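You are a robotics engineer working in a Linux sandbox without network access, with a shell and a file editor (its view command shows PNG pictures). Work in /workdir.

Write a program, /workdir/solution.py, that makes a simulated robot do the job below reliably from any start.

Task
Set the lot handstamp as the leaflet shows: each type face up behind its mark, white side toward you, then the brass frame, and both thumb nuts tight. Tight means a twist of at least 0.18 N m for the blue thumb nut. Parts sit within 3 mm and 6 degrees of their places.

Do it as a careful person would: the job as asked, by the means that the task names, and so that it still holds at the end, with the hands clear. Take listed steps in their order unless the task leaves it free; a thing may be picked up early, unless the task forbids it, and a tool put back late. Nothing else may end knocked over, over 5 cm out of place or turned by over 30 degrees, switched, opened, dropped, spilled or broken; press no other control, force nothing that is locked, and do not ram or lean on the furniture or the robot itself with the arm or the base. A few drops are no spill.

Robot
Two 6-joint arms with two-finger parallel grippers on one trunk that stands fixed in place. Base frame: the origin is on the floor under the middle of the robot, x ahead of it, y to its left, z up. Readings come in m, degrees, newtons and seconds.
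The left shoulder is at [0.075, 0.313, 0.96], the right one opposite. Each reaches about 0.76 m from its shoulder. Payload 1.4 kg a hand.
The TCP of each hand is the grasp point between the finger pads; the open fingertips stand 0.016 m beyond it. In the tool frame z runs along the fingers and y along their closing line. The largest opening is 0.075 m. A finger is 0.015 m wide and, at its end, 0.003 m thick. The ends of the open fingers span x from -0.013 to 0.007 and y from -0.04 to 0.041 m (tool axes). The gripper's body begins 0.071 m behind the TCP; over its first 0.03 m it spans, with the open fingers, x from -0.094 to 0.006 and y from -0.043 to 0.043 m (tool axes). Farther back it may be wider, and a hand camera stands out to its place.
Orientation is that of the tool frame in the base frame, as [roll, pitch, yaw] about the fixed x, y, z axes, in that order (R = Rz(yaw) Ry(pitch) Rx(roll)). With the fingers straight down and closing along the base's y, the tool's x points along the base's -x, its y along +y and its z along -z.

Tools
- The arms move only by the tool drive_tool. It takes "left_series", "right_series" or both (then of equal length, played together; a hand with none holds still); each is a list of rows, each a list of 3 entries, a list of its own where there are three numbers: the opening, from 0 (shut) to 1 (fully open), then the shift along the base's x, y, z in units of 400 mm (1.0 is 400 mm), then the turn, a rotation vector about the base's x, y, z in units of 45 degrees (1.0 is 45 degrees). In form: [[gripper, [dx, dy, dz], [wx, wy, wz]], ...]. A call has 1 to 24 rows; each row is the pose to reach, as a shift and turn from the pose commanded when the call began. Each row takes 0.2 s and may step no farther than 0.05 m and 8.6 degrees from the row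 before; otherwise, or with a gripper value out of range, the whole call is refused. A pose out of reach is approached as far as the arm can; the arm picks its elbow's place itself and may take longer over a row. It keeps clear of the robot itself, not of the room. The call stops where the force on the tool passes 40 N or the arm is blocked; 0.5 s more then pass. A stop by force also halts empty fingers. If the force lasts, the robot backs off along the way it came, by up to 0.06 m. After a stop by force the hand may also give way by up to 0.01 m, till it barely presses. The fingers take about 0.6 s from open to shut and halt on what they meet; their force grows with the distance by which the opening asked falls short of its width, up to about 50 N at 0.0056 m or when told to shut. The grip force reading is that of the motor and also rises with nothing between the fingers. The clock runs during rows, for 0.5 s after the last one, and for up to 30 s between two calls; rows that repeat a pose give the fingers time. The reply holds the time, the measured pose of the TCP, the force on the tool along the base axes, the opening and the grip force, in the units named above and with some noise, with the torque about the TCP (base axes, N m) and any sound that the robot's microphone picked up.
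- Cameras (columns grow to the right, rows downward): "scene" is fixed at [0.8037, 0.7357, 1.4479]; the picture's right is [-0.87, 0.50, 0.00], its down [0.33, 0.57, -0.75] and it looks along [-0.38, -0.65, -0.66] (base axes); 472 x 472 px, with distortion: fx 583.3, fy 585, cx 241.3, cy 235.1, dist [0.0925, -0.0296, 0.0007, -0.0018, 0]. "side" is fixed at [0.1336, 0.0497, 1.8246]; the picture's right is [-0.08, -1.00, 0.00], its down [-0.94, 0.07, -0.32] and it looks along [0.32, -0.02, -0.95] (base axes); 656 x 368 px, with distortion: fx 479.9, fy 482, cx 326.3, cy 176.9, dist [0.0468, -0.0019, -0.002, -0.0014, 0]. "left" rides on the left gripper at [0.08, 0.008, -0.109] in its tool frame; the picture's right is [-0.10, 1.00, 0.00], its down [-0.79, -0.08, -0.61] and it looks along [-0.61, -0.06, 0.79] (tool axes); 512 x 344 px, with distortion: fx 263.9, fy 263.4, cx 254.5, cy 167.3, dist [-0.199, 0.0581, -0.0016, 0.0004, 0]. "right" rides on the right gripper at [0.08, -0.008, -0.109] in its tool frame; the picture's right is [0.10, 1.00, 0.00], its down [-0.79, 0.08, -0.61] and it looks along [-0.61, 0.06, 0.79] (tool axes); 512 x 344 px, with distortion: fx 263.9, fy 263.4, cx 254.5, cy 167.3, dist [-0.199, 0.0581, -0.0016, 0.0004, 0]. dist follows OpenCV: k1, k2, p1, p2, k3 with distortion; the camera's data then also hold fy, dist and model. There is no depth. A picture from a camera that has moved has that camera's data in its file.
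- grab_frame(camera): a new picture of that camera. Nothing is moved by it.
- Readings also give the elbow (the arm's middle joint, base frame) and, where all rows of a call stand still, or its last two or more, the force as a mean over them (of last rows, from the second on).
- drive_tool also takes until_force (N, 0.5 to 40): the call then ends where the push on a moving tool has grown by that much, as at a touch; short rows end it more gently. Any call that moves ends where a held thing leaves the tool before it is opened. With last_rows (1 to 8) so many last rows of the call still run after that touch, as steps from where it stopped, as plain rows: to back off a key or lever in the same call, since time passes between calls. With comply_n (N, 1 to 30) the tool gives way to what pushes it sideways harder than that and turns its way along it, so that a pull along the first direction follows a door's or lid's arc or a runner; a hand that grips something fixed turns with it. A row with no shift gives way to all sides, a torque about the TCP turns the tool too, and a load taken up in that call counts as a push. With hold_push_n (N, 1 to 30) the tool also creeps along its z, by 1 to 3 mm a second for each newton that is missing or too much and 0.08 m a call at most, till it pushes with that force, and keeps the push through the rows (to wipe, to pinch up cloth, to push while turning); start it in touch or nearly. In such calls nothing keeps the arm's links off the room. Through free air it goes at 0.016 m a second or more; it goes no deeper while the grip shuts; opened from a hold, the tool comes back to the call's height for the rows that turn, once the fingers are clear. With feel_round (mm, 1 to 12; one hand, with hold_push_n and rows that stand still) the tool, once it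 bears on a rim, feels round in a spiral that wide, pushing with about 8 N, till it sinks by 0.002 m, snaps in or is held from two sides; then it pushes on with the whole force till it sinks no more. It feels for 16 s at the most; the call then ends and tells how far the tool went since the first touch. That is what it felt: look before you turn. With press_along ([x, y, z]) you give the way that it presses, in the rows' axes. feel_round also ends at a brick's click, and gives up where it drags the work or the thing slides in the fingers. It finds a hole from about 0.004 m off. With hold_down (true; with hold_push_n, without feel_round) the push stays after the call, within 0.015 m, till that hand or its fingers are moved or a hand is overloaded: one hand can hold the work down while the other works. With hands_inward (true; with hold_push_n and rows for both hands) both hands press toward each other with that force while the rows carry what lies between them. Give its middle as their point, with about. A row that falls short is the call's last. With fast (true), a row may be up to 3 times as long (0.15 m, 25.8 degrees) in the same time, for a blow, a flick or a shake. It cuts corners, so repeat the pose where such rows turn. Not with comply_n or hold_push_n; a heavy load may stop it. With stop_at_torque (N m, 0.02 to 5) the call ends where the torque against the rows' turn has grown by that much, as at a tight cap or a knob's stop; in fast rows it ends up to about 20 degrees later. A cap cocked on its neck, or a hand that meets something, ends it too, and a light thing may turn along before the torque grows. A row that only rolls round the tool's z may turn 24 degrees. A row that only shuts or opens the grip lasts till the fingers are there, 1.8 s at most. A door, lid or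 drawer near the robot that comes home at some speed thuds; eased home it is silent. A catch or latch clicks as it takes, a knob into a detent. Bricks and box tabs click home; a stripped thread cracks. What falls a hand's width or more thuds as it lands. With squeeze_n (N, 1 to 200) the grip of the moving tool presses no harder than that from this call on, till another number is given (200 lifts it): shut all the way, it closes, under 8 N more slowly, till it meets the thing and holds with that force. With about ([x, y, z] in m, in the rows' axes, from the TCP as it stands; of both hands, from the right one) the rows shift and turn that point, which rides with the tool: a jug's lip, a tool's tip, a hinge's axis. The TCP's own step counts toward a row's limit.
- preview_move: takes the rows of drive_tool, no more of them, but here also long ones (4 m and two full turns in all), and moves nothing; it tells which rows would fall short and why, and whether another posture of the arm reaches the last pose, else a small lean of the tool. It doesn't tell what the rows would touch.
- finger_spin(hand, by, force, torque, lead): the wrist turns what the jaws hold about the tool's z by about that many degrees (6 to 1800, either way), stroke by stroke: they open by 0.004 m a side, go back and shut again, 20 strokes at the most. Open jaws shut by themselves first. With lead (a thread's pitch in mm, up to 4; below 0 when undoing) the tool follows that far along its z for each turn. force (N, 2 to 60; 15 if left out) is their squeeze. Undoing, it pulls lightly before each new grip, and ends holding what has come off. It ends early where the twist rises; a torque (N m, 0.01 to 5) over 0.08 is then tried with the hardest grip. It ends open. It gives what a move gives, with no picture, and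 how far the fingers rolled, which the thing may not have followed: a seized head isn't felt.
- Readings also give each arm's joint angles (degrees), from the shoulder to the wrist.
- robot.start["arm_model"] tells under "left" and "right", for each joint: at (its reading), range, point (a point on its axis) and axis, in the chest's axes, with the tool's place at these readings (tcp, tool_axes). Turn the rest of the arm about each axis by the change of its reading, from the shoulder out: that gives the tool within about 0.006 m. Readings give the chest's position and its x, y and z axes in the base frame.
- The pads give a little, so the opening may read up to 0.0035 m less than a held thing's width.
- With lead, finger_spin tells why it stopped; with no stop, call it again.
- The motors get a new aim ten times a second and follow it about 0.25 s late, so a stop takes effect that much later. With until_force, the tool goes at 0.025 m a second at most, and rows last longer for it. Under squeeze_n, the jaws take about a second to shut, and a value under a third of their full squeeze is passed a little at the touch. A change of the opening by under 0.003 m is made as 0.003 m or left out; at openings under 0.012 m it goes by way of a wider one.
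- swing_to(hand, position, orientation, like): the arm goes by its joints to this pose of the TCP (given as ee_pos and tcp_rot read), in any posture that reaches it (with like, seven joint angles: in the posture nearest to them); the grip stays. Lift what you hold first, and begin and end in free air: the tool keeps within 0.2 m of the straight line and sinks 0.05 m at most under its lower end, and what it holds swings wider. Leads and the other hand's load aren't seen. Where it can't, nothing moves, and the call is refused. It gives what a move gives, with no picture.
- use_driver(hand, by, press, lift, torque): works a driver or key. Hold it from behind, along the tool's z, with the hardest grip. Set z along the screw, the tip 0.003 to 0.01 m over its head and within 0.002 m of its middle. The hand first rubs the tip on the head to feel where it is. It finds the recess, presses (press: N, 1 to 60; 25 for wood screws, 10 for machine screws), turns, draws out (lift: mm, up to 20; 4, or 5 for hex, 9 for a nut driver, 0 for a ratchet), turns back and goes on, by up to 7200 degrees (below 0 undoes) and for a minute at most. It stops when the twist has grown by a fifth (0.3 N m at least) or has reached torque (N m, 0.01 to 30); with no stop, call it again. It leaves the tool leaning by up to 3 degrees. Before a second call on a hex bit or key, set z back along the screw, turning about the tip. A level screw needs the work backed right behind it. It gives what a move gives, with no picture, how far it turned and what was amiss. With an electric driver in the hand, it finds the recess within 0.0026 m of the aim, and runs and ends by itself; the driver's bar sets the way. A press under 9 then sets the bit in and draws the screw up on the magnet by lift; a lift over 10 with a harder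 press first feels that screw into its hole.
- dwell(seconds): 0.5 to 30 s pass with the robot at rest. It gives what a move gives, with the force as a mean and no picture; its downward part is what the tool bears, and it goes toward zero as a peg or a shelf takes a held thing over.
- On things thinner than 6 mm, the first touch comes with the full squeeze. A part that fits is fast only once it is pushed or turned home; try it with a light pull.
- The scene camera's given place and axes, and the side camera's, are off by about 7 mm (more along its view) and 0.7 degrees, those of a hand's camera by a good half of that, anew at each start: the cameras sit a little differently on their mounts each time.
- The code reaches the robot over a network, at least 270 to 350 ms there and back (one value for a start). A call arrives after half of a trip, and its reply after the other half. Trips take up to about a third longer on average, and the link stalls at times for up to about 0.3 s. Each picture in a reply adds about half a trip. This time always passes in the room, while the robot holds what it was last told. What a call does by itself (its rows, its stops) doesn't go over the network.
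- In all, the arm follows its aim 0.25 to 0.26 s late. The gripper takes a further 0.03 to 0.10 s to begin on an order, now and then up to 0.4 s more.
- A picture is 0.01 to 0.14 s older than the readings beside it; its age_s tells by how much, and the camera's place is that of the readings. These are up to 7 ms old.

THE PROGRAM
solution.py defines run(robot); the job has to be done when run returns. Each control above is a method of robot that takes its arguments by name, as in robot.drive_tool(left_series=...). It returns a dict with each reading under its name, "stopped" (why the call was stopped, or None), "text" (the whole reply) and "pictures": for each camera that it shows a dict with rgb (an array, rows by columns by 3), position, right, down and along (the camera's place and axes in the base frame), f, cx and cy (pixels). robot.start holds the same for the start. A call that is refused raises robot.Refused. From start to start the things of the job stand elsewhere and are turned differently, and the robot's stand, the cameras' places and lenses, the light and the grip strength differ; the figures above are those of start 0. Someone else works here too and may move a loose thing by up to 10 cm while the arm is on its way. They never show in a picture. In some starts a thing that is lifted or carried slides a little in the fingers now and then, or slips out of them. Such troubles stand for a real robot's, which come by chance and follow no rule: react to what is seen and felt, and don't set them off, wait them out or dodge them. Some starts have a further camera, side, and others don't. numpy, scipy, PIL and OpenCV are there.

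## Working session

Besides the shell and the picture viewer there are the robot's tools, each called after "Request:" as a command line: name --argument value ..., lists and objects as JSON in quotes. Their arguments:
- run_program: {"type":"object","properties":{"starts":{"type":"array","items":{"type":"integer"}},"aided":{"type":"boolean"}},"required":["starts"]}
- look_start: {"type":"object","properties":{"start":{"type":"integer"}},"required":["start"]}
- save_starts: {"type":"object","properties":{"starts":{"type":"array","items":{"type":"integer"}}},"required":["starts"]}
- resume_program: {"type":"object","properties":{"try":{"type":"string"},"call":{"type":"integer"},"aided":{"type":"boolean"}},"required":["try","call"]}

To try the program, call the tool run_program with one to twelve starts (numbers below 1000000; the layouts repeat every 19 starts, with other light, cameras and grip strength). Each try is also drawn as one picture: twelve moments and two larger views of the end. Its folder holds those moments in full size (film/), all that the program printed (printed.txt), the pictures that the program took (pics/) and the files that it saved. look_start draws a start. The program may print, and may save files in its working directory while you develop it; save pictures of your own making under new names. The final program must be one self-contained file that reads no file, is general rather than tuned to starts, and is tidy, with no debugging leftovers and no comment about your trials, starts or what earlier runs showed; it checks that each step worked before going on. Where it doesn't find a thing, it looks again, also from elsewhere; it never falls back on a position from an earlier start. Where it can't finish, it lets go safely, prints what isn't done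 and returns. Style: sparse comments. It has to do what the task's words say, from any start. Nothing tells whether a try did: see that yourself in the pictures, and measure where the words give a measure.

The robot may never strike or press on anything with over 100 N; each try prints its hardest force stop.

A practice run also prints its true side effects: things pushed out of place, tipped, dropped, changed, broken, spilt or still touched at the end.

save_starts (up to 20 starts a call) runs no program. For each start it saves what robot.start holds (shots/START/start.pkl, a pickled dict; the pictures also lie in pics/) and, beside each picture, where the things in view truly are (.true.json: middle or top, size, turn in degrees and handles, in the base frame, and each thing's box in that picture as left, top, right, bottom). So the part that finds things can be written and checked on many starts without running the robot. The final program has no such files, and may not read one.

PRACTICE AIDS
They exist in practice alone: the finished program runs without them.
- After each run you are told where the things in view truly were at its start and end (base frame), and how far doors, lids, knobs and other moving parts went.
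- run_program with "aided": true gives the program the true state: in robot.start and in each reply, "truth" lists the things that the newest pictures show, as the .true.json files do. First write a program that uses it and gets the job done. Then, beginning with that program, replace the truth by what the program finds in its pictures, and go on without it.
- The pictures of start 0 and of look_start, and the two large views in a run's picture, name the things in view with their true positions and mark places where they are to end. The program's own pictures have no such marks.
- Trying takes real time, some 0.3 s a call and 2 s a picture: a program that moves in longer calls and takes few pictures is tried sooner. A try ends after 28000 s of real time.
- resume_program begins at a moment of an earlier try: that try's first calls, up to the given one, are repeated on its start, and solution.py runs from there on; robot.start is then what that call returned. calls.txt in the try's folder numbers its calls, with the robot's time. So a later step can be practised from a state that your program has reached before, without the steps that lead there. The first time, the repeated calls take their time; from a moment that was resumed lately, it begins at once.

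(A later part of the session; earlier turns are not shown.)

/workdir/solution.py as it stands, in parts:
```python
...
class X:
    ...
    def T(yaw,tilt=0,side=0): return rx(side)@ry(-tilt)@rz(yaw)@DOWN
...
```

View /workdir/tmp/v1.png

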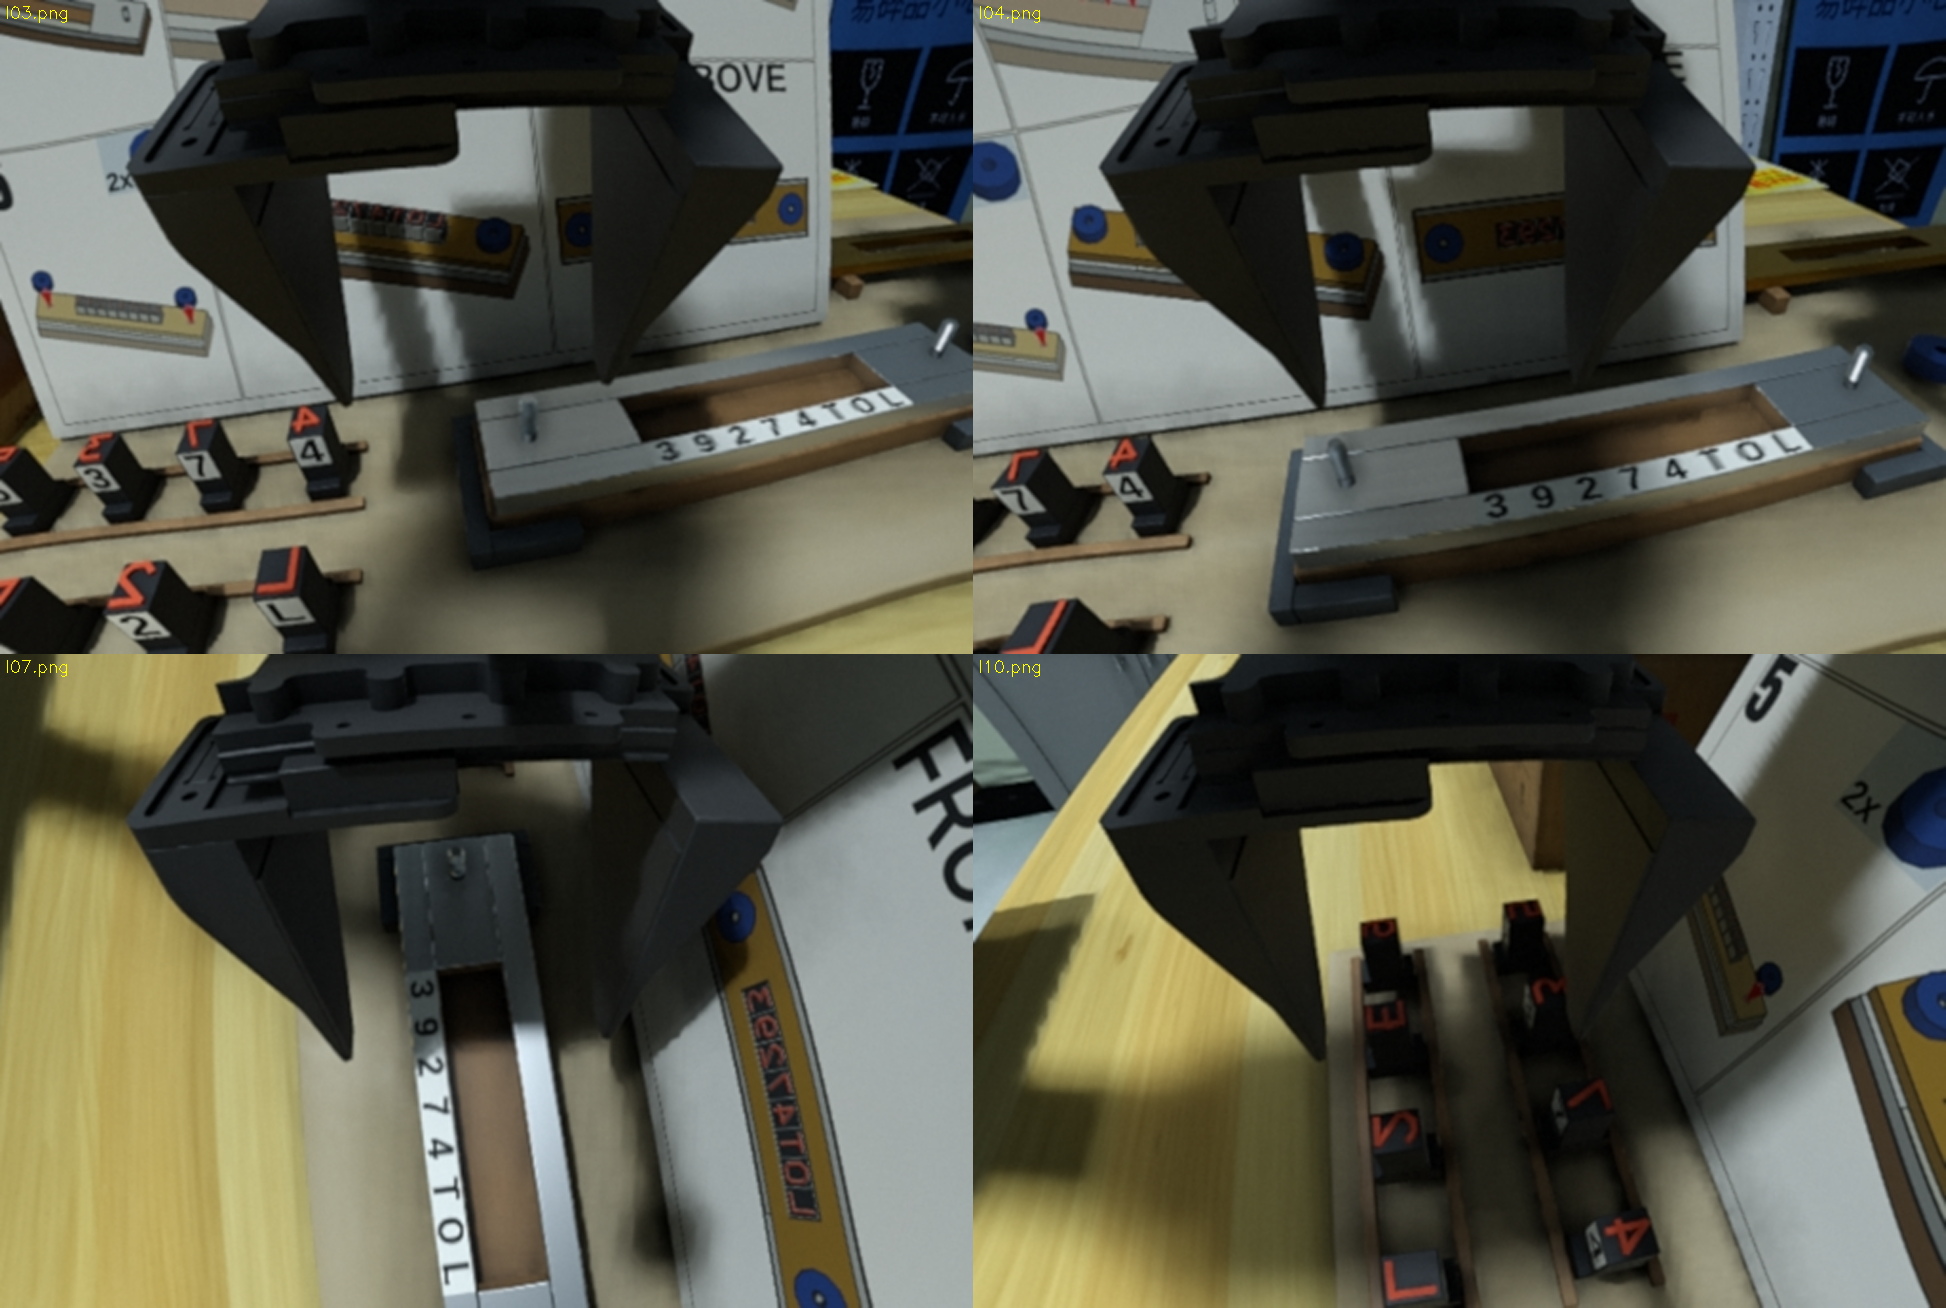

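View /workdir/tmp/v2.png

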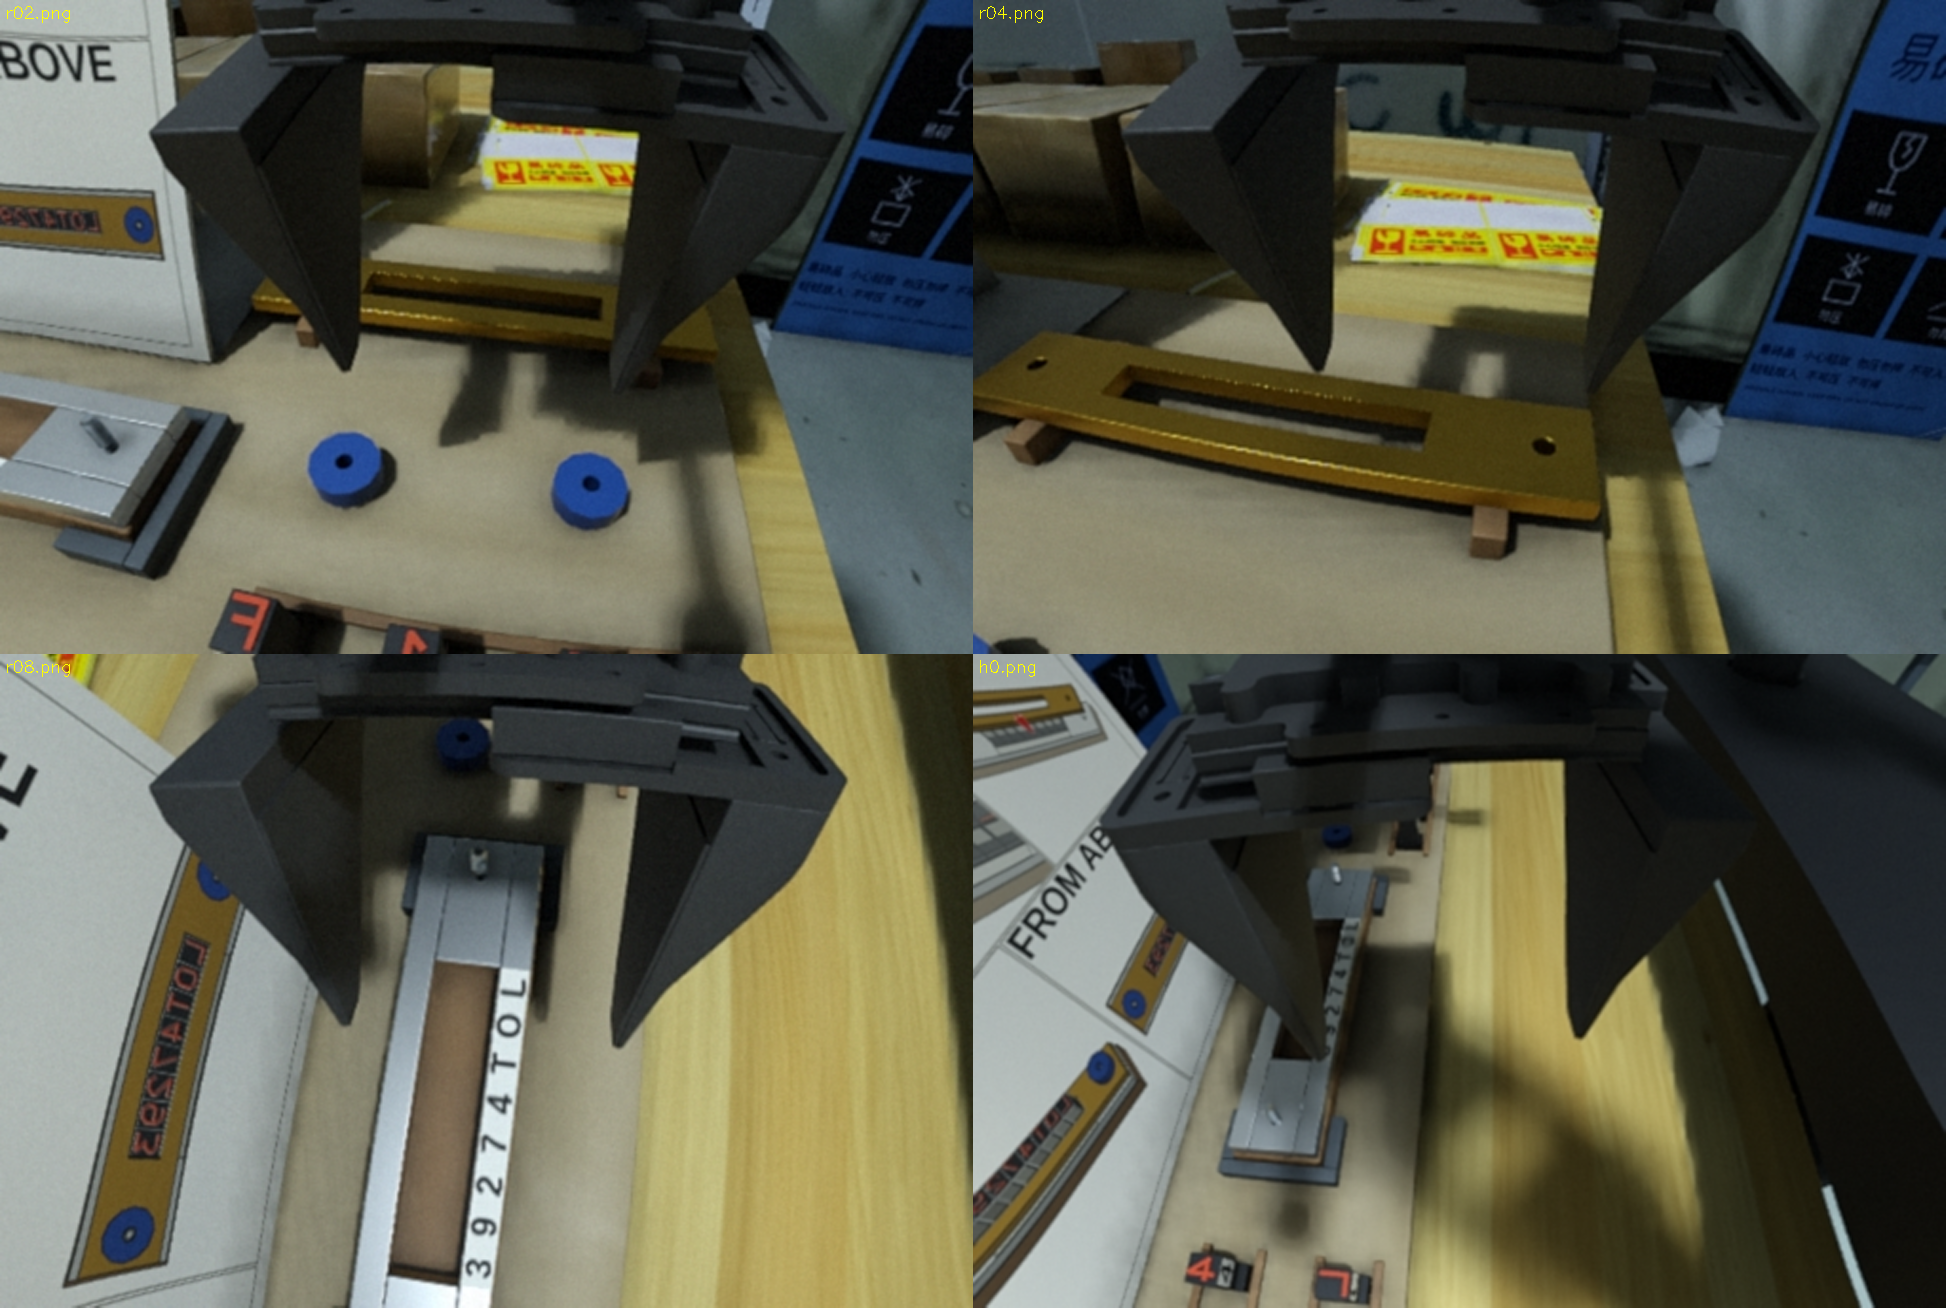

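```bash
cd /workdir; cat > geo.py <<'E'
import numpy as np, cv2, pickle
from scipy.spatial.transform import Rotation as Rot
def rpy(a): return Rot.from_euler('xyz',a,degrees=True).as_matrix()
class Cam:
    def __init__(s,p):
        s.rgb=p['rgb']; s.t=np.array(p['position'],float)
        s.R=Rot.from_matrix(np.array([p['right'],p['down'],p['along']]).T).as_matrix()
        s.f=np.array([p['f'],p.get('fy',p['f'])]); s.c=np.array([p['cx'],p['cy']]); s.d=np.array(p.get('dist',[0]*5),float)
    def pix(s,Pc):
        z=np.maximum(Pc[...,2],1e-3);x=Pc[...,0]/z;y=Pc[...,1]/z
        k1,k2,p1,p2,k3=s.d;r=x*x+y*y
        g=1+r*(k1+r*(k2+r*k3))
        return np.stack([x*g+2*p1*x*y+p2*(r+2*x*x),y*g+p1*(r+2*y*y)+2*p2*x*y],-1)*s.f+s.c
    def proj(s,P): return s.pix((np.asarray(P,float)-s.t)@s.R)
    def ray(s,uv):
        K=np.array([[s.f[0],0,s.c[0]],[0,s.f[1],s.c[1]],[0,0,1]])
        n=cv2.undistortPointsIter(np.array(uv,float).reshape(-1,1,2),K,s.d,None,None,(3,30,1e-9)).reshape(-1,2)
        return np.c_[n,np.ones(len(n))]@s.R.T
    def onz(s,uv,z):
        r=s.ray(uv); return s.t+r*((z-s.t[2])/r[:,2])[:,None]
def load(f):
    d=pickle.load(open(f,'rb')); c=Cam(d['pic']); c.info=d; return c
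def box(x0,x1,y0,y1,z0,z1):
    V=np.array([[x,y,z] for x in(x0,x1) for y in(y0,y1) for z in(z0,z1)])
    return [(V[i],V[j]) for i in range(8) for j in range(i) if bin(i^j).count('1')==1]
def draw(c,segs,sc=3,col=(0,255,0),im=None,gamma=1):
    if im is None:
        im=cv2.resize((255*(c.rgb[:,:,::-1]/255.)**gamma).astype(np.uint8),None,fx=sc,fy=sc,interpolation=cv2.INTER_CUBIC)
    for a,b in segs:
        P=np.linspace(a,b,24);Pc=(P-c.t)@c.R
        ok=(Pc[:,2]>0.02)&(np.hypot(Pc[:,0],Pc[:,1])<1.6*Pc[:,2])
        u=(c.proj(P)+.5)*sc-.5
        for i in range(23):
            if ok[i] and ok[i+1]: cv2.line(im,tuple((u[i]*16).astype(int)),tuple((u[i+1]*16).astype(int)),col,1,cv2.LINE_AA,4)
    return im
def zoom(c,u0,v0,w,h,sc=8,gamma=0.7,im=None):
    a=(255*(c.rgb[v0:v0+h,u0:u0+w,::-1]/255.)**gamma).astype(np.uint8)
    a=cv2.resize(a,None,fx=sc,fy=sc,interpolation=cv2.INTER_CUBIC)
    for u in range((u0+9)//10*10,u0+w,10):
        x=int((u-u0+.5)*sc);cv2.line(a,(x,0),(x,8),(0,255,255));cv2.putText(a,str(u),(x-12,20),0,.4,(0,255,255))
        for v in range((v0+9)//10*10,v0+h,10): cv2.circle(a,(x,int((v-v0+.5)*sc)),1,(0,255,255),-1)
    for v in range((v0+9)//10*10,v0+h,10):
        y=int((v-v0+.5)*sc);cv2.putText(a,str(v),(0,y+4),0,.4,(0,255,255))
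    return a
E
cat > tmp/o1.py <<'E'
import sys;sys.path.insert(0,'.')
from geo import *
np.set_printoptions(precision=3,suppress=True,linewidth=150)
for i in range(19):
    s=pickle.load(open(f'shots/{i}/start.pkl','rb'))
    o=[]
    for h in('left','right'):
        c=Cam(s['pictures'][h]);R=rpy(s[h+'_tcp_rot']);o+=[(c.t-s[h+'_ee_pos'])@R,R.T@c.R[:,2],round(c.f[0]),c.rgb.shape[:2],c.d[0]]
    print(i,*o,s['left_ee_pos'],s['right_ee_pos'])
O=np.array([0.428,0,0.722])
S=box(-.025,.025,-.1125,.1125,0,.014)+box(-.023,.023,-.1105,.1105,.014,.022)+box(-.0125,.0125,-.058,.058,.014,.022)+box(-.075,.207,-.33,.33,-.012,0)+box(.095,.135,-.3235,-.1025,.012,.02)
for x,y in[(-.045,y) for y in(.173,.217,.261,.305,-.173,-.217,-.261,-.305)]+[(.017,y) for y in(.173,.217,.261,.305)]:
    S+=box(x-.009,x+.009,y-.007,y+.007,0,.035)
S=[(a+O,b+O) for a,b in S]
ims=[draw(load(f'runs/005_start10/{n}.pkl'),S,1.5)[::-1,::-1] for n in('l03','l07','r02','r08')]
cv2.imwrite('tmp/v1.png',np.vstack([np.hstack(ims[:2]),np.hstack(ims[2:])]))
E
python3 tmp/o1.py
```

```text
0 [ 0.081  0.008 -0.109] [-0.609 -0.06   0.791] 264 (344, 512) -0.199 [ 0.08  -0.008 -0.109] [-0.609  0.06   0.791] 264 (344, 512) -0.199 [0.2322, 0.4981, 0.9773] [0.3608, -0.4726, 0.9446]
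1 [ 0.08   0.008 -0.109] [-0.608 -0.059  0.792] 264 (344, 512) -0.199 [ 0.08  -0.007 -0.109] [-0.608  0.06   0.792] 264 (344, 512) -0.199 [0.3677, 0.4692, 0.9452] [0.2783, -0.575, 0.9466]
2 [ 0.08   0.007 -0.11 ] [-0.608 -0.058  0.791] 264 (344, 512) -0.199 [ 0.08  -0.008 -0.109] [-0.608  0.06   0.791] 264 (344, 512) -0.199 [0.3133, 0.1122, 0.9896] [0.2402, -0.4878, 0.9949]
3 [ 0.079  0.007 -0.11 ] [-0.609 -0.06   0.791] 264 (344, 512) -0.199 [ 0.08  -0.008 -0.109] [-0.609  0.06   0.791] 264 (344, 512) -0.199 [0.2853, 0.5711, 0.9468] [0.363, -0.4747, 0.9455]
4 [ 0.079  0.008 -0.11 ] [-0.609 -0.058  0.791] 264 (344, 512) -0.199 [ 0.08  -0.008 -0.109] [-0.609  0.061  0.791] 264 (344, 512) -0.199 [0.3543, 0.488, 0.9459] [0.3391, -0.2007, 0.945]
5 [ 0.08   0.008 -0.109] [-0.609 -0.06   0.791] 264 (344, 512) -0.199 [ 0.08  -0.008 -0.109] [-0.609  0.059  0.791] 264 (344, 512) -0.199 [0.2922, 0.41, 0.9807] [0.3535, -0.2594, 0.9452]
6 [ 0.08   0.008 -0.11 ] [-0.609 -0.058  0.791] 264 (344, 512) -0.199 [ 0.081 -0.008 -0.109] [-0.609  0.06   0.791] 264 (344, 512) -0.199 [0.2969, 0.41, 0.9666] [0.2189, -0.509, 0.9938]
7 [ 0.08   0.008 -0.109] [-0.61  -0.062  0.79 ] 264 (344, 512) -0.199 [ 0.081 -0.008 -0.109] [-0.61   0.057  0.791] 264 (344, 512) -0.199 [0.3728, 0.4531, 0.945] [0.2905, -0.2656, 0.9992]
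8 [ 0.081  0.008 -0.11 ] [-0.609 -0.061  0.791] 264 (344, 512) -0.199 [ 0.08  -0.008 -0.109] [-0.608  0.059  0.791] 264 (344, 512) -0.199 [0.3576, 0.1666, 0.9461] [0.2779, -0.4433, 0.9902]
9 [ 0.08   0.008 -0.109] [-0.609 -0.06   0.791] 264 (344, 512) -0.199 [ 0.08  -0.007 -0.109] [-0.609  0.059  0.791] 264 (344, 512) -0.199 [0.2822, 0.4355, 0.9739] [0.2901, -0.1659, 1.0097]
10 [ 0.079  0.008 -0.11 ] [-0.609 -0.06   0.791] 264 (344, 512) -0.199 [ 0.079 -0.008 -0.109] [-0.609  0.06   0.791] 264 (344, 512) -0.199 [0.3609, 0.1608, 0.9455] [0.3114, -0.1162, 0.9456]
11 [ 0.079  0.008 -0.109] [-0.61  -0.062  0.79 ] 264 (344, 512) -0.199 [ 0.08  -0.007 -0.109] [-0.609  0.058  0.791] 264 (344, 512) -0.199 [0.2914, 0.4199, 0.9645] [0.2775, -0.573, 0.9469]
12 [ 0.079  0.008 -0.11 ] [-0.608 -0.059  0.792] 264 (344, 512) -0.199 [ 0.08  -0.007 -0.109] [-0.608  0.059  0.792] 264 (344, 512) -0.199 [0.2645, 0.458, 1.008] [0.2601, -0.4634, 0.9939]
13 [ 0.079  0.008 -0.109] [-0.608 -0.061  0.791] 264 (344, 512) -0.199 [ 0.08  -0.007 -0.109] [-0.609  0.057  0.791] 264 (344, 512) -0.199 [0.2497, 0.4793, 0.9943] [0.3465, -0.5035, 0.9471]
14 [ 0.08   0.009 -0.11 ] [-0.61 -0.06  0.79] 264 (344, 512) -0.199 [ 0.08  -0.008 -0.109] [-0.61  0.06  0.79] 264 (344, 512) -0.199 [0.3089, 0.5457, 0.9468] [0.2764, -0.4454, 1.018]
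15 [ 0.079  0.007 -0.109] [-0.608 -0.06   0.791] 264 (344, 512) -0.199 [ 0.08  -0.008 -0.109] [-0.609  0.06   0.791] 264 (344, 512) -0.199 [0.3677, 0.1502, 0.9457] [0.2607, -0.4656, 0.9848]
16 [ 0.08   0.008 -0.109] [-0.61 -0.06  0.79] 264 (344, 512) -0.199 [ 0.081 -0.008 -0.109] [-0.61  0.06  0.79] 264 (344, 512) -0.199 [0.2328, 0.4937, 0.9791] [0.3628, -0.4772, 0.9466]
17 [ 0.08   0.008 -0.109] [-0.61  -0.058  0.79 ] 264 (344, 512) -0.199 [ 0.08  -0.008 -0.109] [-0.609  0.06   0.791] 264 (344, 512) -0.199 [0.2492, 0.48, 0.9999] [0.3463, -0.4995, 0.9457]
18 [ 0.08   0.008 -0.109] [-0.61  -0.059  0.791] 264 (344, 512) -0.199 [ 0.08  -0.008 -0.109] [-0.609  0.06   0.791] 264 (344, 512) -0.199 [0.2502, 0.4839, 0.969] [0.2763, -0.4421, 0.976]
```

View /workdir/tmp/v1.png

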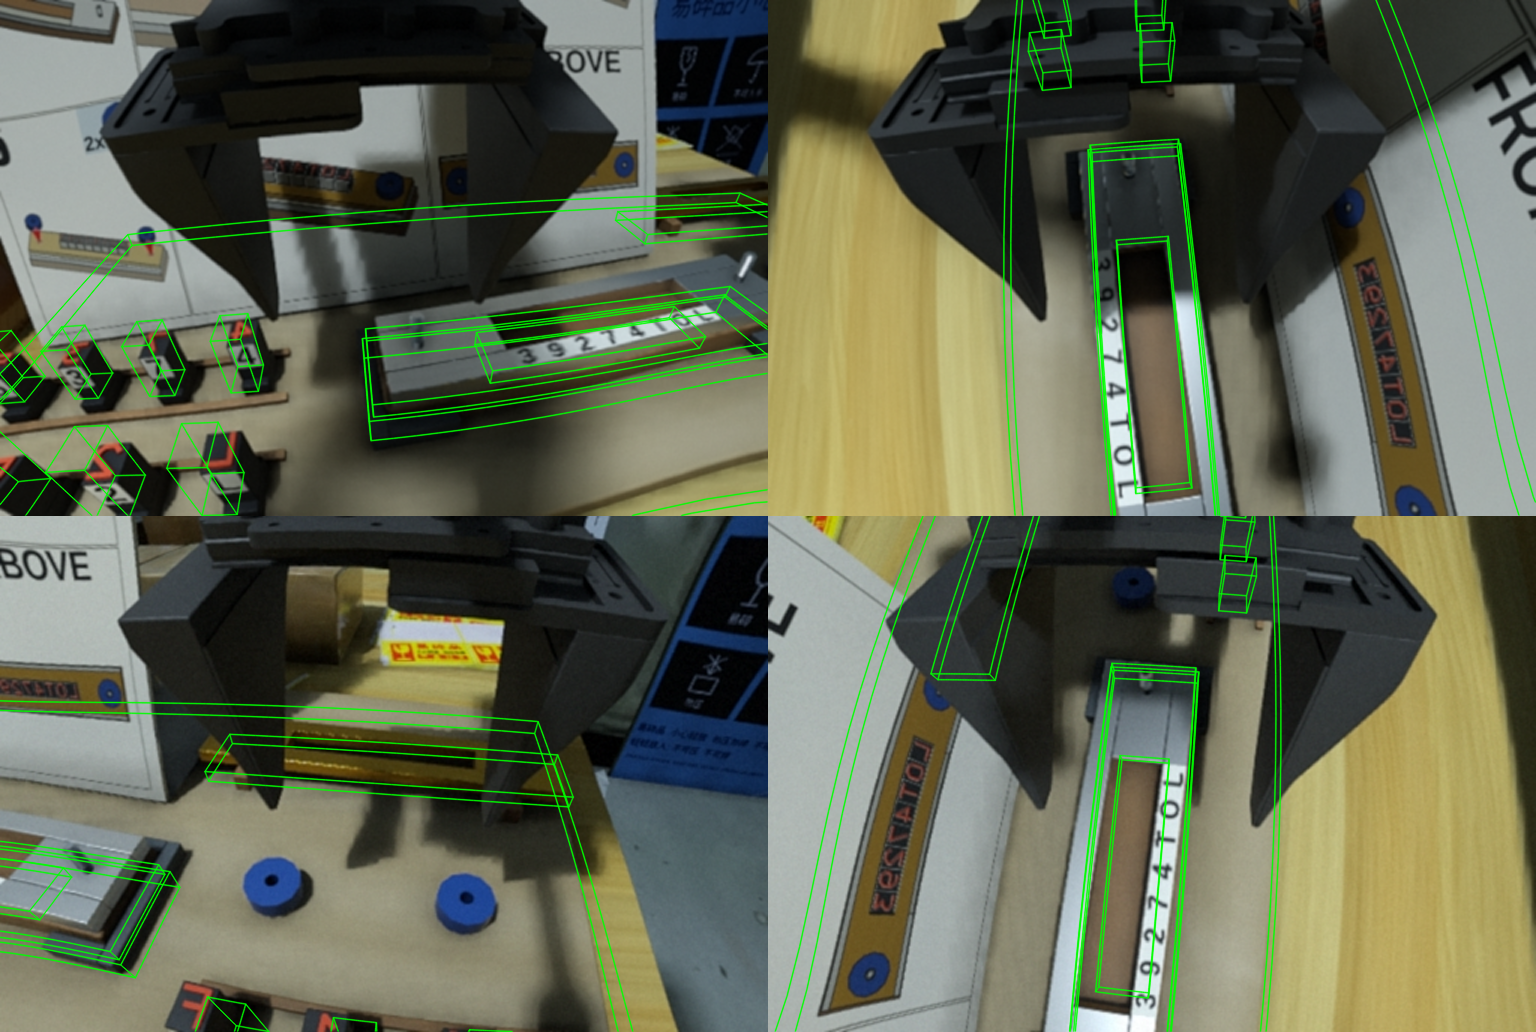

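```bash
cd /workdir; cat > tmp/ba0.py <<'E'
import sys;sys.path.insert(0,'.')
from geo import *
from scipy.optimize import least_squares
import glob
np.set_printoptions(precision=4,suppress=True,linewidth=150)
R='runs/005_start10/'
names=['l%02d'%i for i in range(15)]+['r%02d'%i for i in range(10)]+['h0','h1']
cams=[load(R+n+'.pkl') for n in names]
O=np.array([0.428,0,0.722])
for c in cams: c.t=c.t-O
# finger masks from temporal max
for h in('left','right'):
    st=np.array([c.rgb.max(2) for c in cams if c.info['cam']==h]); m=(np.percentile(st,85,axis=0)<105).astype(np.uint8)
    m=cv2.dilate(cv2.morphologyEx(m,cv2.MORPH_OPEN,np.ones((3,3))),np.ones((7,7)))
    for c in cams:
        if c.info['cam']==h: c.mask=m
sift=cv2.SIFT_create(contrastThreshold=0.015)
for c in cams:
    g=cv2.cvtColor(c.rgb,cv2.COLOR_RGB2GRAY); g=(255*(g/255.)**.7).astype(np.uint8)
    k,d=sift.detectAndCompute(g,(1-c.mask)*255); c.k=np.array([p.pt for p in k])-0.25; c.desc=d; c.rays=c.ray(c.k)@c.R
M=[]
for i in range(len(cams)):
    for j in range(i):
        a,b=cams[i],cams[j]
        m=[x for x,y in cv2.BFMatcher().knnMatch(a.desc,b.desc,2) if x.distance<.7*y.distance]
        if len(m)<12: continue
        ia=np.array([x.queryIdx for x in m]);ib=np.array([x.trainIdx for x in m])
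        E,ok=cv2.findEssentialMat(a.rays[ia,:2],b.rays[ib,:2],np.eye(3),cv2.RANSAC,.999,1/264)
        ok=ok.ravel()>0
        if ok.sum()>=12: M.append((i,j,ia[ok],ib[ok]))
print([(names[i],names[j],len(a)) for i,j,a,b in M])
pickle.dump((names,cams and [(c.k,c.rays,c.mask) for c in cams],M),open('tmp/sift.pkl','wb'))
E
python3 tmp/ba0.py
cat > tmp/z.py <<'E'
import sys;sys.path.insert(0,'.')
from geo import *
R='runs/005_start10/'
a=zoom(load(R+'l02.pkl'),130,20,200,130,5);b=zoom(load(R+'l12.pkl'),130,20,200,130,5)
c=zoom(load(R+'l14.pkl'),130,0,200,130,5);d=zoom(load(R+'l11.pkl'),130,20,200,130,5)
cv2.imwrite('tmp/v1.png',np.vstack([np.hstack([a,b]),np.hstack([c,d])]))
E
python3 tmp/z.py
```

```text
[('l01', 'l00', 56), ('l02', 'l00', 17), ('l02', 'l01', 85), ('l03', 'l00', 18), ('l03', 'l01', 26), ('l03', 'l02', 23), ('l04', 'l00', 27), ('l04', 'l01', 14), ('l04', 'l03', 75), ('l05', 'l00', 19), ('l05', 'l03', 30), ('l05', 'l04', 61), ('l06', 'l00', 49), ('l06', 'l01', 13), ('l06', 'l02', 15), ('l06', 'l03', 26), ('l06', 'l04', 72), ('l06', 'l05', 55), ('l08', 'l04', 14), ('l08', 'l07', 27), ('l10', 'l03', 14), ('l10', 'l04', 17), ('l11', 'l07', 14), ('l11', 'l09', 25), ('l12', 'l03', 12), ('l12', 'l10', 18), ('l13', 'l01', 17), ('l13', 'l03', 14), ('l13', 'l04', 13), ('l13', 'l07', 22), ('l13', 'l09', 13), ('l13', 'l10', 20), ('l13', 'l12', 25), ('l14', 'l01', 12), ('l14', 'l02', 15), ('l14', 'l09', 33), ('l14', 'l11', 29), ('l14', 'l13', 19), ('r00', 'l00', 25), ('r00', 'l05', 12), ('r00', 'l06', 25), ('r00', 'l07', 21), ('r00', 'l14', 12), ('r01', 'l01', 16), ('r01', 'l02', 25), ('r01', 'l03', 16), ('r01', 'l06', 15), ('r01', 'l07', 15), ('r01', 'r00', 59), ('r02', 'l02', 15), ('r02', 'l03', 18), ('r02', 'l06', 13), ('r02', 'l07', 14), ('r02', 'l14', 19), ('r02',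 'r00', 56), ('r02', 'r01', 84), ('r03', 'l06', 19), ('r03', 'l07', 19), ('r03', 'r00', 55), ('r03', 'r01', 60), ('r03', 'r02', 79), ('r04', 'l01', 13), ('r04', 'l06', 27), ('r04', 'l08', 14), ('r04', 'l11', 20), ('r04', 'l14', 19), ('r04', 'r00', 69), ('r04', 'r01', 42), ('r04', 'r02', 69), ('r04', 'r03', 82), ('r05', 'l07', 13), ('r05', 'r01', 14), ('r05', 'r02', 15), ('r05', 'r03', 17), ('r05', 'r04', 16), ('r06', 'l07', 14), ('r06', 'l09', 12), ('r06', 'r00', 12), ('r06', 'r01', 16), ('r06', 'r02', 22), ('r06', 'r03', 17), ('r06', 'r04', 17), ('r06', 'r05', 48), ('r07', 'l01', 15), ('r07', 'l07', 29), ('r07', 'l08', 12), ('r07', 'l12', 15), ('r07', 'r05', 31), ('r07', 'r06', 35), ('r08', 'l01', 15), ('r08', 'l07', 73), ('r08', 'l08', 53), ('r08', 'l12', 16), ('r08', 'r07', 24), ('r09', 'l00', 12), ('r09', 'l02', 17), ('r09', 'l03', 12), ('r09', 'l05', 14), ('r09', 'l06', 22), ('r09', 'l07', 20), ('r09', 'l11', 12), ('r09', 'l14', 12), ('r09', 'r00', 26), ('r09', 'r01', 19), ('r09', 'r02', 20), ('r09', 'r03', 20), ('r09', 'r04', 21), ('r09', 'r06', 12), ('r09', 'r07', 19), ('h0', 'l01', 23), ('h0', 'l02', 41), ('h0', 'l07', 22), ('h0', 'l09', 20), ('h0', 'l10', 14), ('h0', 'l12', 12), ('h0', 'l14', 25), ('h0', 'r09', 25), ('h1', 'l02', 12), ('h1', 'l03', 12), ('h1', 'l06', 27), ('h1', 'l07', 16), ('h1', 'l10', 13), ('h1', 'l14', 25), ('h1', 'r00', 41), ('h1', 'r01', 34), ('h1', 'r02', 32), ('h1', 'r03', 29), ('h1', 'r04', 24), ('h1', 'r06', 15)]
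```

View /workdir/tmp/v1.png

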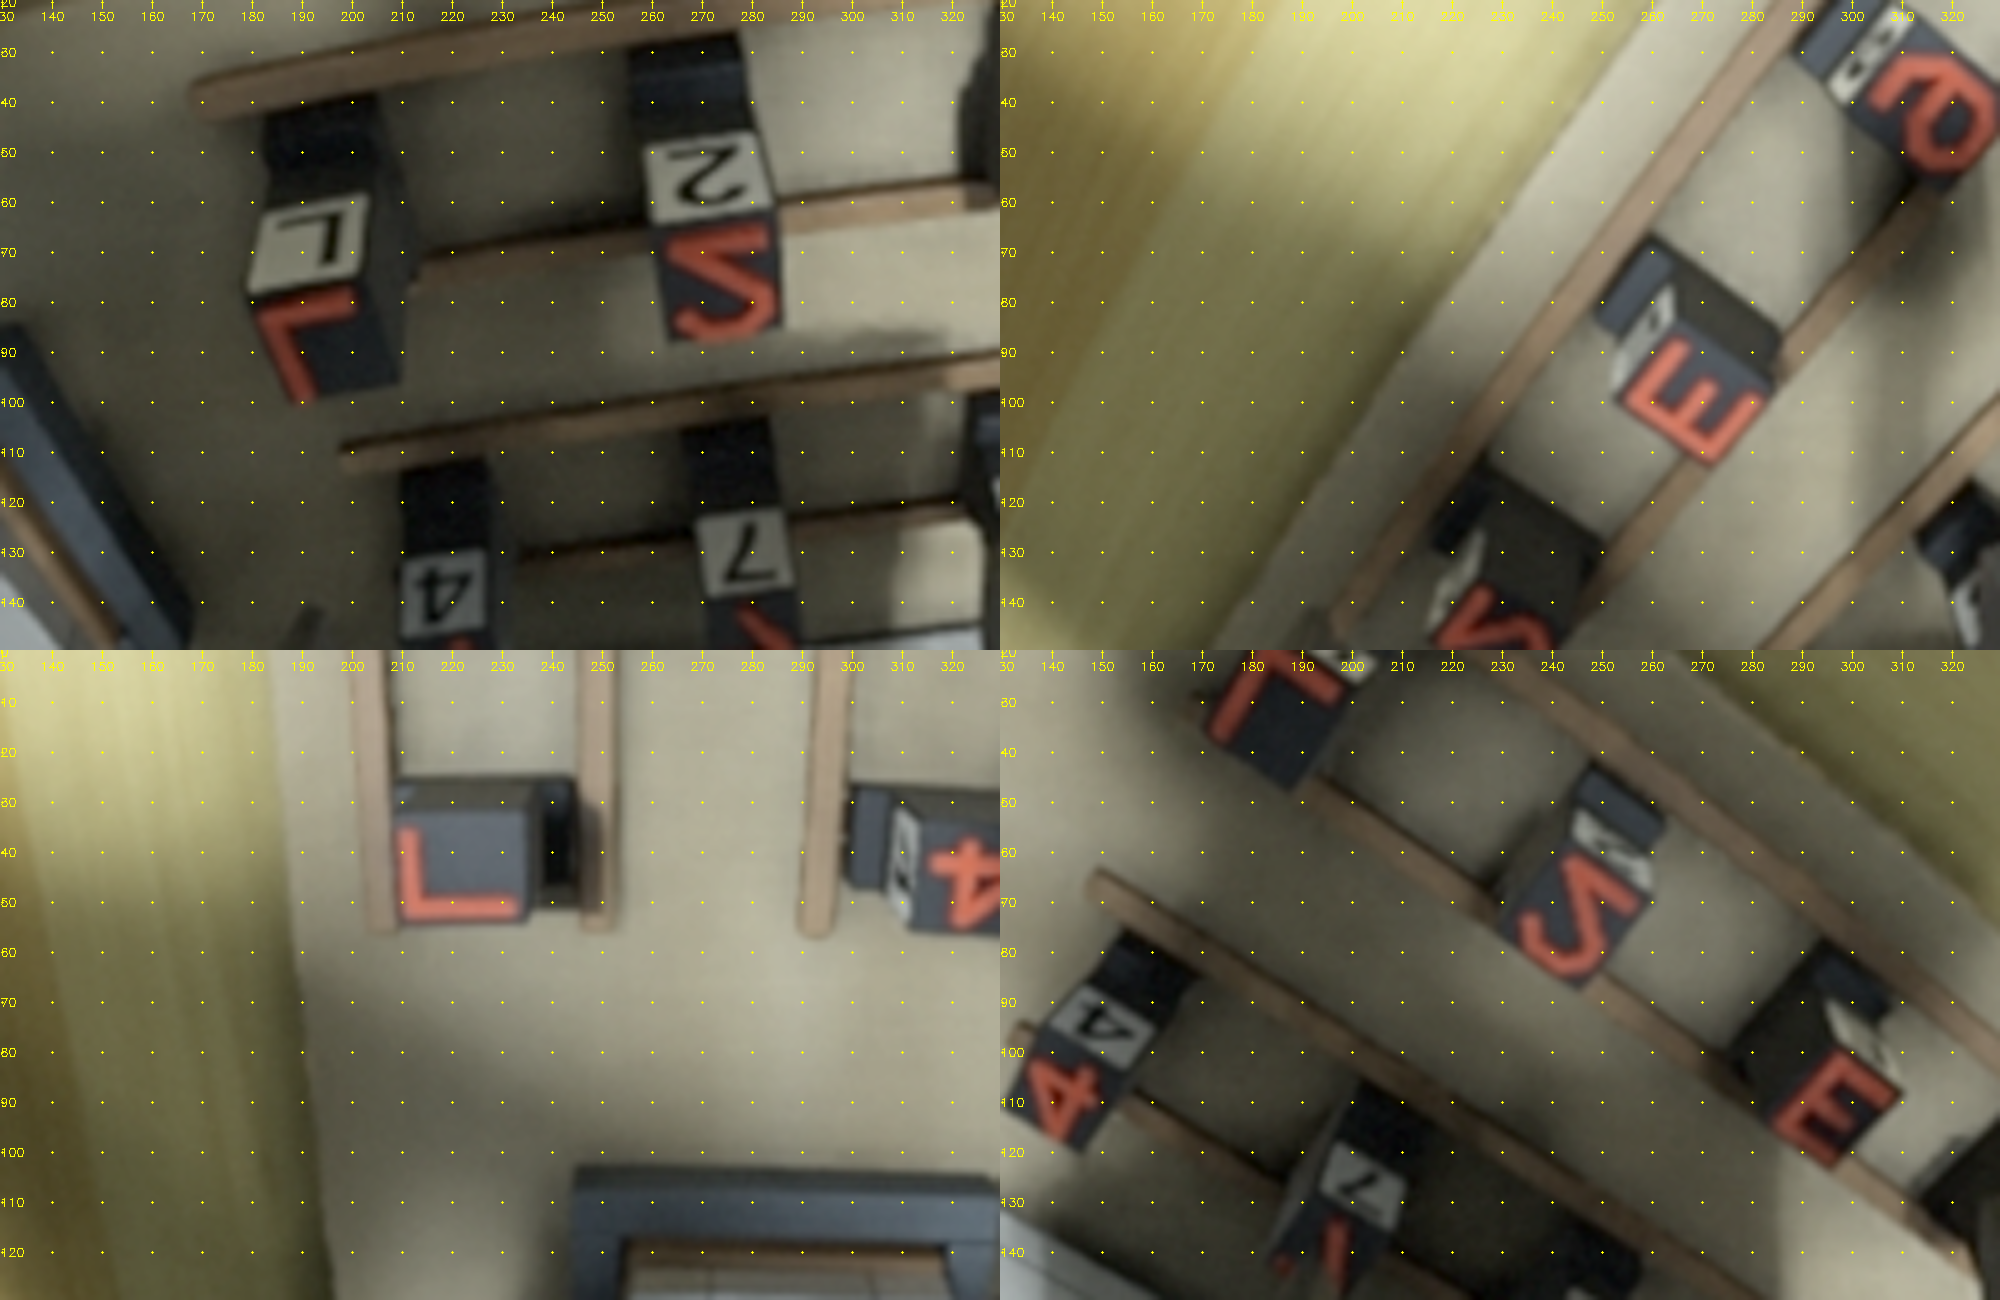

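```bash
cd /workdir; cat > tmp/ba1.py <<'E'
import sys;sys.path.insert(0,'.')
from geo import *
from scipy.optimize import least_squares
from scipy import ndimage as ni
np.set_printoptions(precision=4,suppress=True,linewidth=150)
R='runs/005_start10/'
names,ks,M=pickle.load(open('tmp/sift.pkl','rb'))
cams=[load(R+n+'.pkl') for n in names]
O=np.array([0.428,0,0.722])
for c,k in zip(cams,ks): c.t=c.t-O; c.t0=c.t.copy(); c.R0=c.R.copy(); c.rays=k[1]; c.mask=k[2]
def un(x,y,ox,oy): return (511-((x-ox+.5)/1.9-.5),343-((y-oy+.5)/1.9-.5))
man={'l03':((0,0),dict(pBL=(477,403),pFL=(495,497),pBR=(921,323),sBL=(618,399),sFL=(640,442),sBR=(855,353),sFR=(903,386),tL=(529,404),tR=(950,322),lL=(62,440),lR=(829,322))),
'l04':((973,0),dict(pBL=(1305,438),pFL=(1291,553),pBR=(1843,347),pFR=(1925,412),sBL=(1461,437),sFL=(1468,492),sBR=(1757,385),sFR=(1797,428),tL=(1336,444),tR=(1865,350),lR=(1743,342))),
'l07':((0,654),dict(pFL=(394,841),pBL=(519,833),sFL=(436,969),sBL=(501,962),sFR=(478,1290),sBR=(548,1282),tL=(455,850))),
'r08':((0,654),dict(pBR=(427,836),pFR=(543,845),sBR=(436,960),sFR=(499,968),sBL=(390,1275),sFL=(461,1285),tR=(478,853))),
'r02':((0,0),dict(pBR=(182,408),pFR=(115,515),tR=(88,422),lR=(212,361),n1=(344,461),n2=(590,484))),
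'r04':((973,0),dict(fBL=(1040,334),fBR=(1592,409),fFR=(1600,503),wBL=(1127,366),wFL=(1102,393),wBR=(1432,412),wFR=(1423,450),hL=(1037,363),hR=(1544,445)))}
g0=dict(px=.023,py=.11,pz=.022,sx=.0125,sy=.058,ty=.095,lx=.064,wx=.009,wy=.058,hy=.095)
def pts(g):
    P={}
    for a,sa in(('B',1),('F',-1)):
        for b,sb in(('L',1),('R',-1)):
            P['p'+a+b]=(sa*g['px'],sb*g['py'],g['pz']);P['s'+a+b]=(sa*g['sx'],sb*g['sy'],g['pz'])
            P['f'+a+b]=(.115+sa*.02,-.213+sb*.1105,.02);P['w'+a+b]=(.115+sa*g['wx'],-.213+sb*g['wy'],.02)
            P['t'+b]=(0,sb*g['ty'],.0435);P['h'+b]=(.115,-.213+sb*g['hy'],.02)
    P['lL']=(g['lx'],.328,0);P['lR']=(g['lx'],-.092,0);P['n1']=(.020,-.176,.013);P['n2']=(.025,-.265,.013)
    return P
T=np.array([(-.045,y,.035) for y in(.173,.217,.261,.305,-.173,-.217,-.261,-.305)]+[(.017,y,.035) for y in(.173,.217,.261,.305)])
obs=[]
for i,c in enumerate(cams):
    f=c.rgb.astype(float);m=(f[...,0]>1.8*f[...,1])&(f[...,0]>45)&(f[...,1]<2*f[...,2]+5)
    lab,n=ni.label(m);U=c.proj(T)
    for k,s in enumerate(ni.find_objects(lab)):
        if (lab[s]==k+1).sum()<15 or s[0].start==0 or s[1].start==0 or s[1].stop==512 or c.mask[s].any(): continue
        u=np.array([(s[1].start+s[1].stop-1)/2,(s[0].start+s[0].stop-1)/2]);d=np.linalg.norm(U-u,axis=1)
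        if d.min()<22 and (T[d.argmin()]-c.t)@c.R[:,2]>.05: obs.append((i,d.argmin(),u))
keys=list(g0);N=len(cams)
def res(x,sc):
    g=dict(zip(keys,x[6*N:]));P=pts(g);r=[]
    for i,c in enumerate(cams):
        c.t=c.t0+x[6*i:6*i+3];c.R=Rot.from_rotvec(x[6*i+3:6*i+6]).as_matrix()@c.R0
    r+=[(x[:6*N].reshape(N,6)/np.array([.01]*3+[.05]*3)).ravel()*.5]
    for n,(o,d) in man.items():
        c=cams[names.index(n)]
        r+=[(c.proj([P[k] for k in d])-[un(*v,*o) for v in d.values()]).ravel()]
    r+=[np.concatenate([(cams[i].proj(T[k])-u)/2.5 for i,k,u in obs])]
    e=[]
    for i,j,a,b in M:
        if len(a)<35: continue
        A=cams[i].rays[a]@cams[i].R.T;B=cams[j].rays[b]@cams[j].R.T;t=cams[i].t-cams[j].t
        n1=np.cross(t,A);n2=np.cross(t,B)
        e.append((n1*B).sum(1)/np.sqrt((n1**2).sum(1)+(n2**2).sum(1))*264)
    e=np.concatenate(e)
    return np.concatenate(r+[np.sign(e)*sc*np.sqrt(np.log1p((e/sc)**2))*.7])
x=np.r_[np.zeros(6*N),list(g0.values())]
for sc in(2,.6):
    s=least_squares(res,x,args=(sc,),x_scale=np.r_[np.tile([.01]*3+[.05]*3,N),[.01]*len(keys)],max_nfev=15,loss='soft_l1',f_scale=2);x=s.x
print(s.cost,{k:round(float(v),4) for k,v in zip(keys,x[6*N:])})
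res(x,1)
for i,n in enumerate(names): print(n,x[6*i:6*i+3]*1000,np.degrees(x[6*i+3:6*i+6]).round(1))
pickle.dump({n:(c.t,c.R,c.mask) for n,c in zip(names,cams)},open('tmp/poses.pkl','wb'))
E
time python3 tmp/ba1.py
```

```text
119.04083167449095 {'px': 0.0229, 'py': 0.1097, 'pz': 0.0257, 'sx': 0.0119, 'sy': 0.0566, 'ty': 0.0931, 'lx': 0.0657, 'wx': 0.0079, 'wy': 0.0571, 'hy': 0.094}
l00 [1.4774 1.2789 8.4897] [ 1.9  2.  -3. ]
l01 [0.5048 3.9628 5.4968] [ 1.3  1.6 -3.3]
l02 [-0.1946  6.0468  4.0917] [ 1.8  1.6 -2.9]
l03 [1.7164 5.1136 5.802 ] [ 2.8  2.1 -2.5]
l04 [2.4879 6.2995 4.67  ] [ 3.1  1.9 -2.5]
l05 [1.619  7.1039 1.6499] [ 3.9  1.8 -2.3]
l06 [2.6598 3.191  4.9692] [ 3.   1.5 -3. ]
l07 [-8.4026  0.6047 -3.8581] [ 1.  -2.6 -2.8]
l08 [-9.2484  0.1013 -2.2301] [ 0.9 -2.4 -3.2]
l09 [ 2.7552 -0.9772 -0.0462] [-0.3 -0.7 -0.5]
l10 [-4.415  -0.0666  2.6024] [-0.9  0.3 -3.4]
l11 [1.0727 0.8795 4.073 ] [ 0.4  1.7 -2.8]
l12 [-1.7152  4.6835  1.6734] [ 0.5 -0.8 -2.9]
l13 [-1.2383  3.3906  3.8986] [ 0.6 -0.7 -2.6]
l14 [1.2513 4.907  1.4198] [ 1.  -1.  -2.8]
r00 [ 4.103  -1.8538  5.8038] [-2.1  2.7  1.9]
r01 [ 2.7757 -2.3733  3.9533] [-1.9  2.9  1.8]
r02 [ 3.9607 -3.9539  2.0051] [-2.2  2.8  1.6]
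r03 [ 5.2894 -5.6173  1.2193] [-2.6  3.2  1.7]
r04 [ 3.5102 -0.7429  0.6139] [-2.1  3.2  1.4]
r05 [-2.0653 -0.5207  2.1255] [0.5 0.7 1.1]
r06 [-3.6441 -0.9817  0.4769] [0.3 0.8 0.8]
r07 [0.243  1.9707 2.9631] [-0.1  0.4  0.5]
r08 [ 5.8686 -0.552  -9.0717] [-1.3  3.   1.8]
r09 [  0.4174 -12.0752  -3.6497] [-1.9  0.3  2.8]
h0 [ 4.3104  7.5887 -3.2517] [ 1.1 -0.5 -2.9]
h1 [ -3.093  -12.3579  12.2259] [-1.   1.   3.2]
real	0m10.632s
user	0m13.500s
sys	0m0.071s
```

```bash
cd /workdir; cat >> geo.py <<'E'
def ortho(c,x0,x1,y0,y1,z,res=0.0004,gamma=.7,grid=.01):
    X,Y=np.meshgrid(np.arange(x1,x0,-res),np.arange(y1,y0,-res),indexing='ij')
    u=c.proj(np.stack([X,Y,X*0+z],-1)).astype(np.float32)
    im=cv2.remap((255*(c.rgb[:,:,::-1]/255.)**gamma).astype(np.uint8),u[...,0],u[...,1],cv2.INTER_CUBIC)
    if grid:
      for x in np.arange(np.ceil(x0/grid),x1/grid)*grid:
        r=int(round((x1-x)/res)); cv2.putText(im,'%d'%round(x*1000),(0,r+4),0,.35,(0,255,255))
        for y in np.arange(np.ceil(y0/grid),y1/grid)*grid:
            q=int(round((y1-y)/res)); cv2.circle(im,(q,r),1,(0,255,255),-1)
      for y in np.arange(np.ceil(y0/grid/2),y1/grid/2)*grid*2: cv2.putText(im,'%d'%round(y*1000),(int((y1-y)/res)-10,10),0,.35,(0,255,255))
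    return im
def posed(n,R='runs/005_start10/',f='tmp/poses.pkl'):
    c=load(R+n+'.pkl'); c.t,c.R,c.mask=pickle.load(open(f,'rb'))[n]; return c
E
cat > tmp/z.py <<'E'
import sys;sys.path.insert(0,'.')
from geo import *
a=ortho(posed('l01'),-.09,.08,.06,.34,0.003);b=ortho(posed('l06'),-.09,.08,-.14,.14,0.008)
c=ortho(posed('r01'),-.09,.08,-.35,-.07,0.003);d=ortho(posed('r03'),.04,.21,-.35,-.07,0.012)
h=min(i.shape[0] for i in(a,b,c,d));w=min(i.shape[1] for i in(a,b,c,d));a,b,c,d=[i[:h,:w] for i in(a,b,c,d)]
cv2.imwrite('tmp/v1.png',np.vstack([np.hstack([a,b]),np.hstack([c,d])]))
E
python3 tmp/z.py
```

```text
(no output)
```

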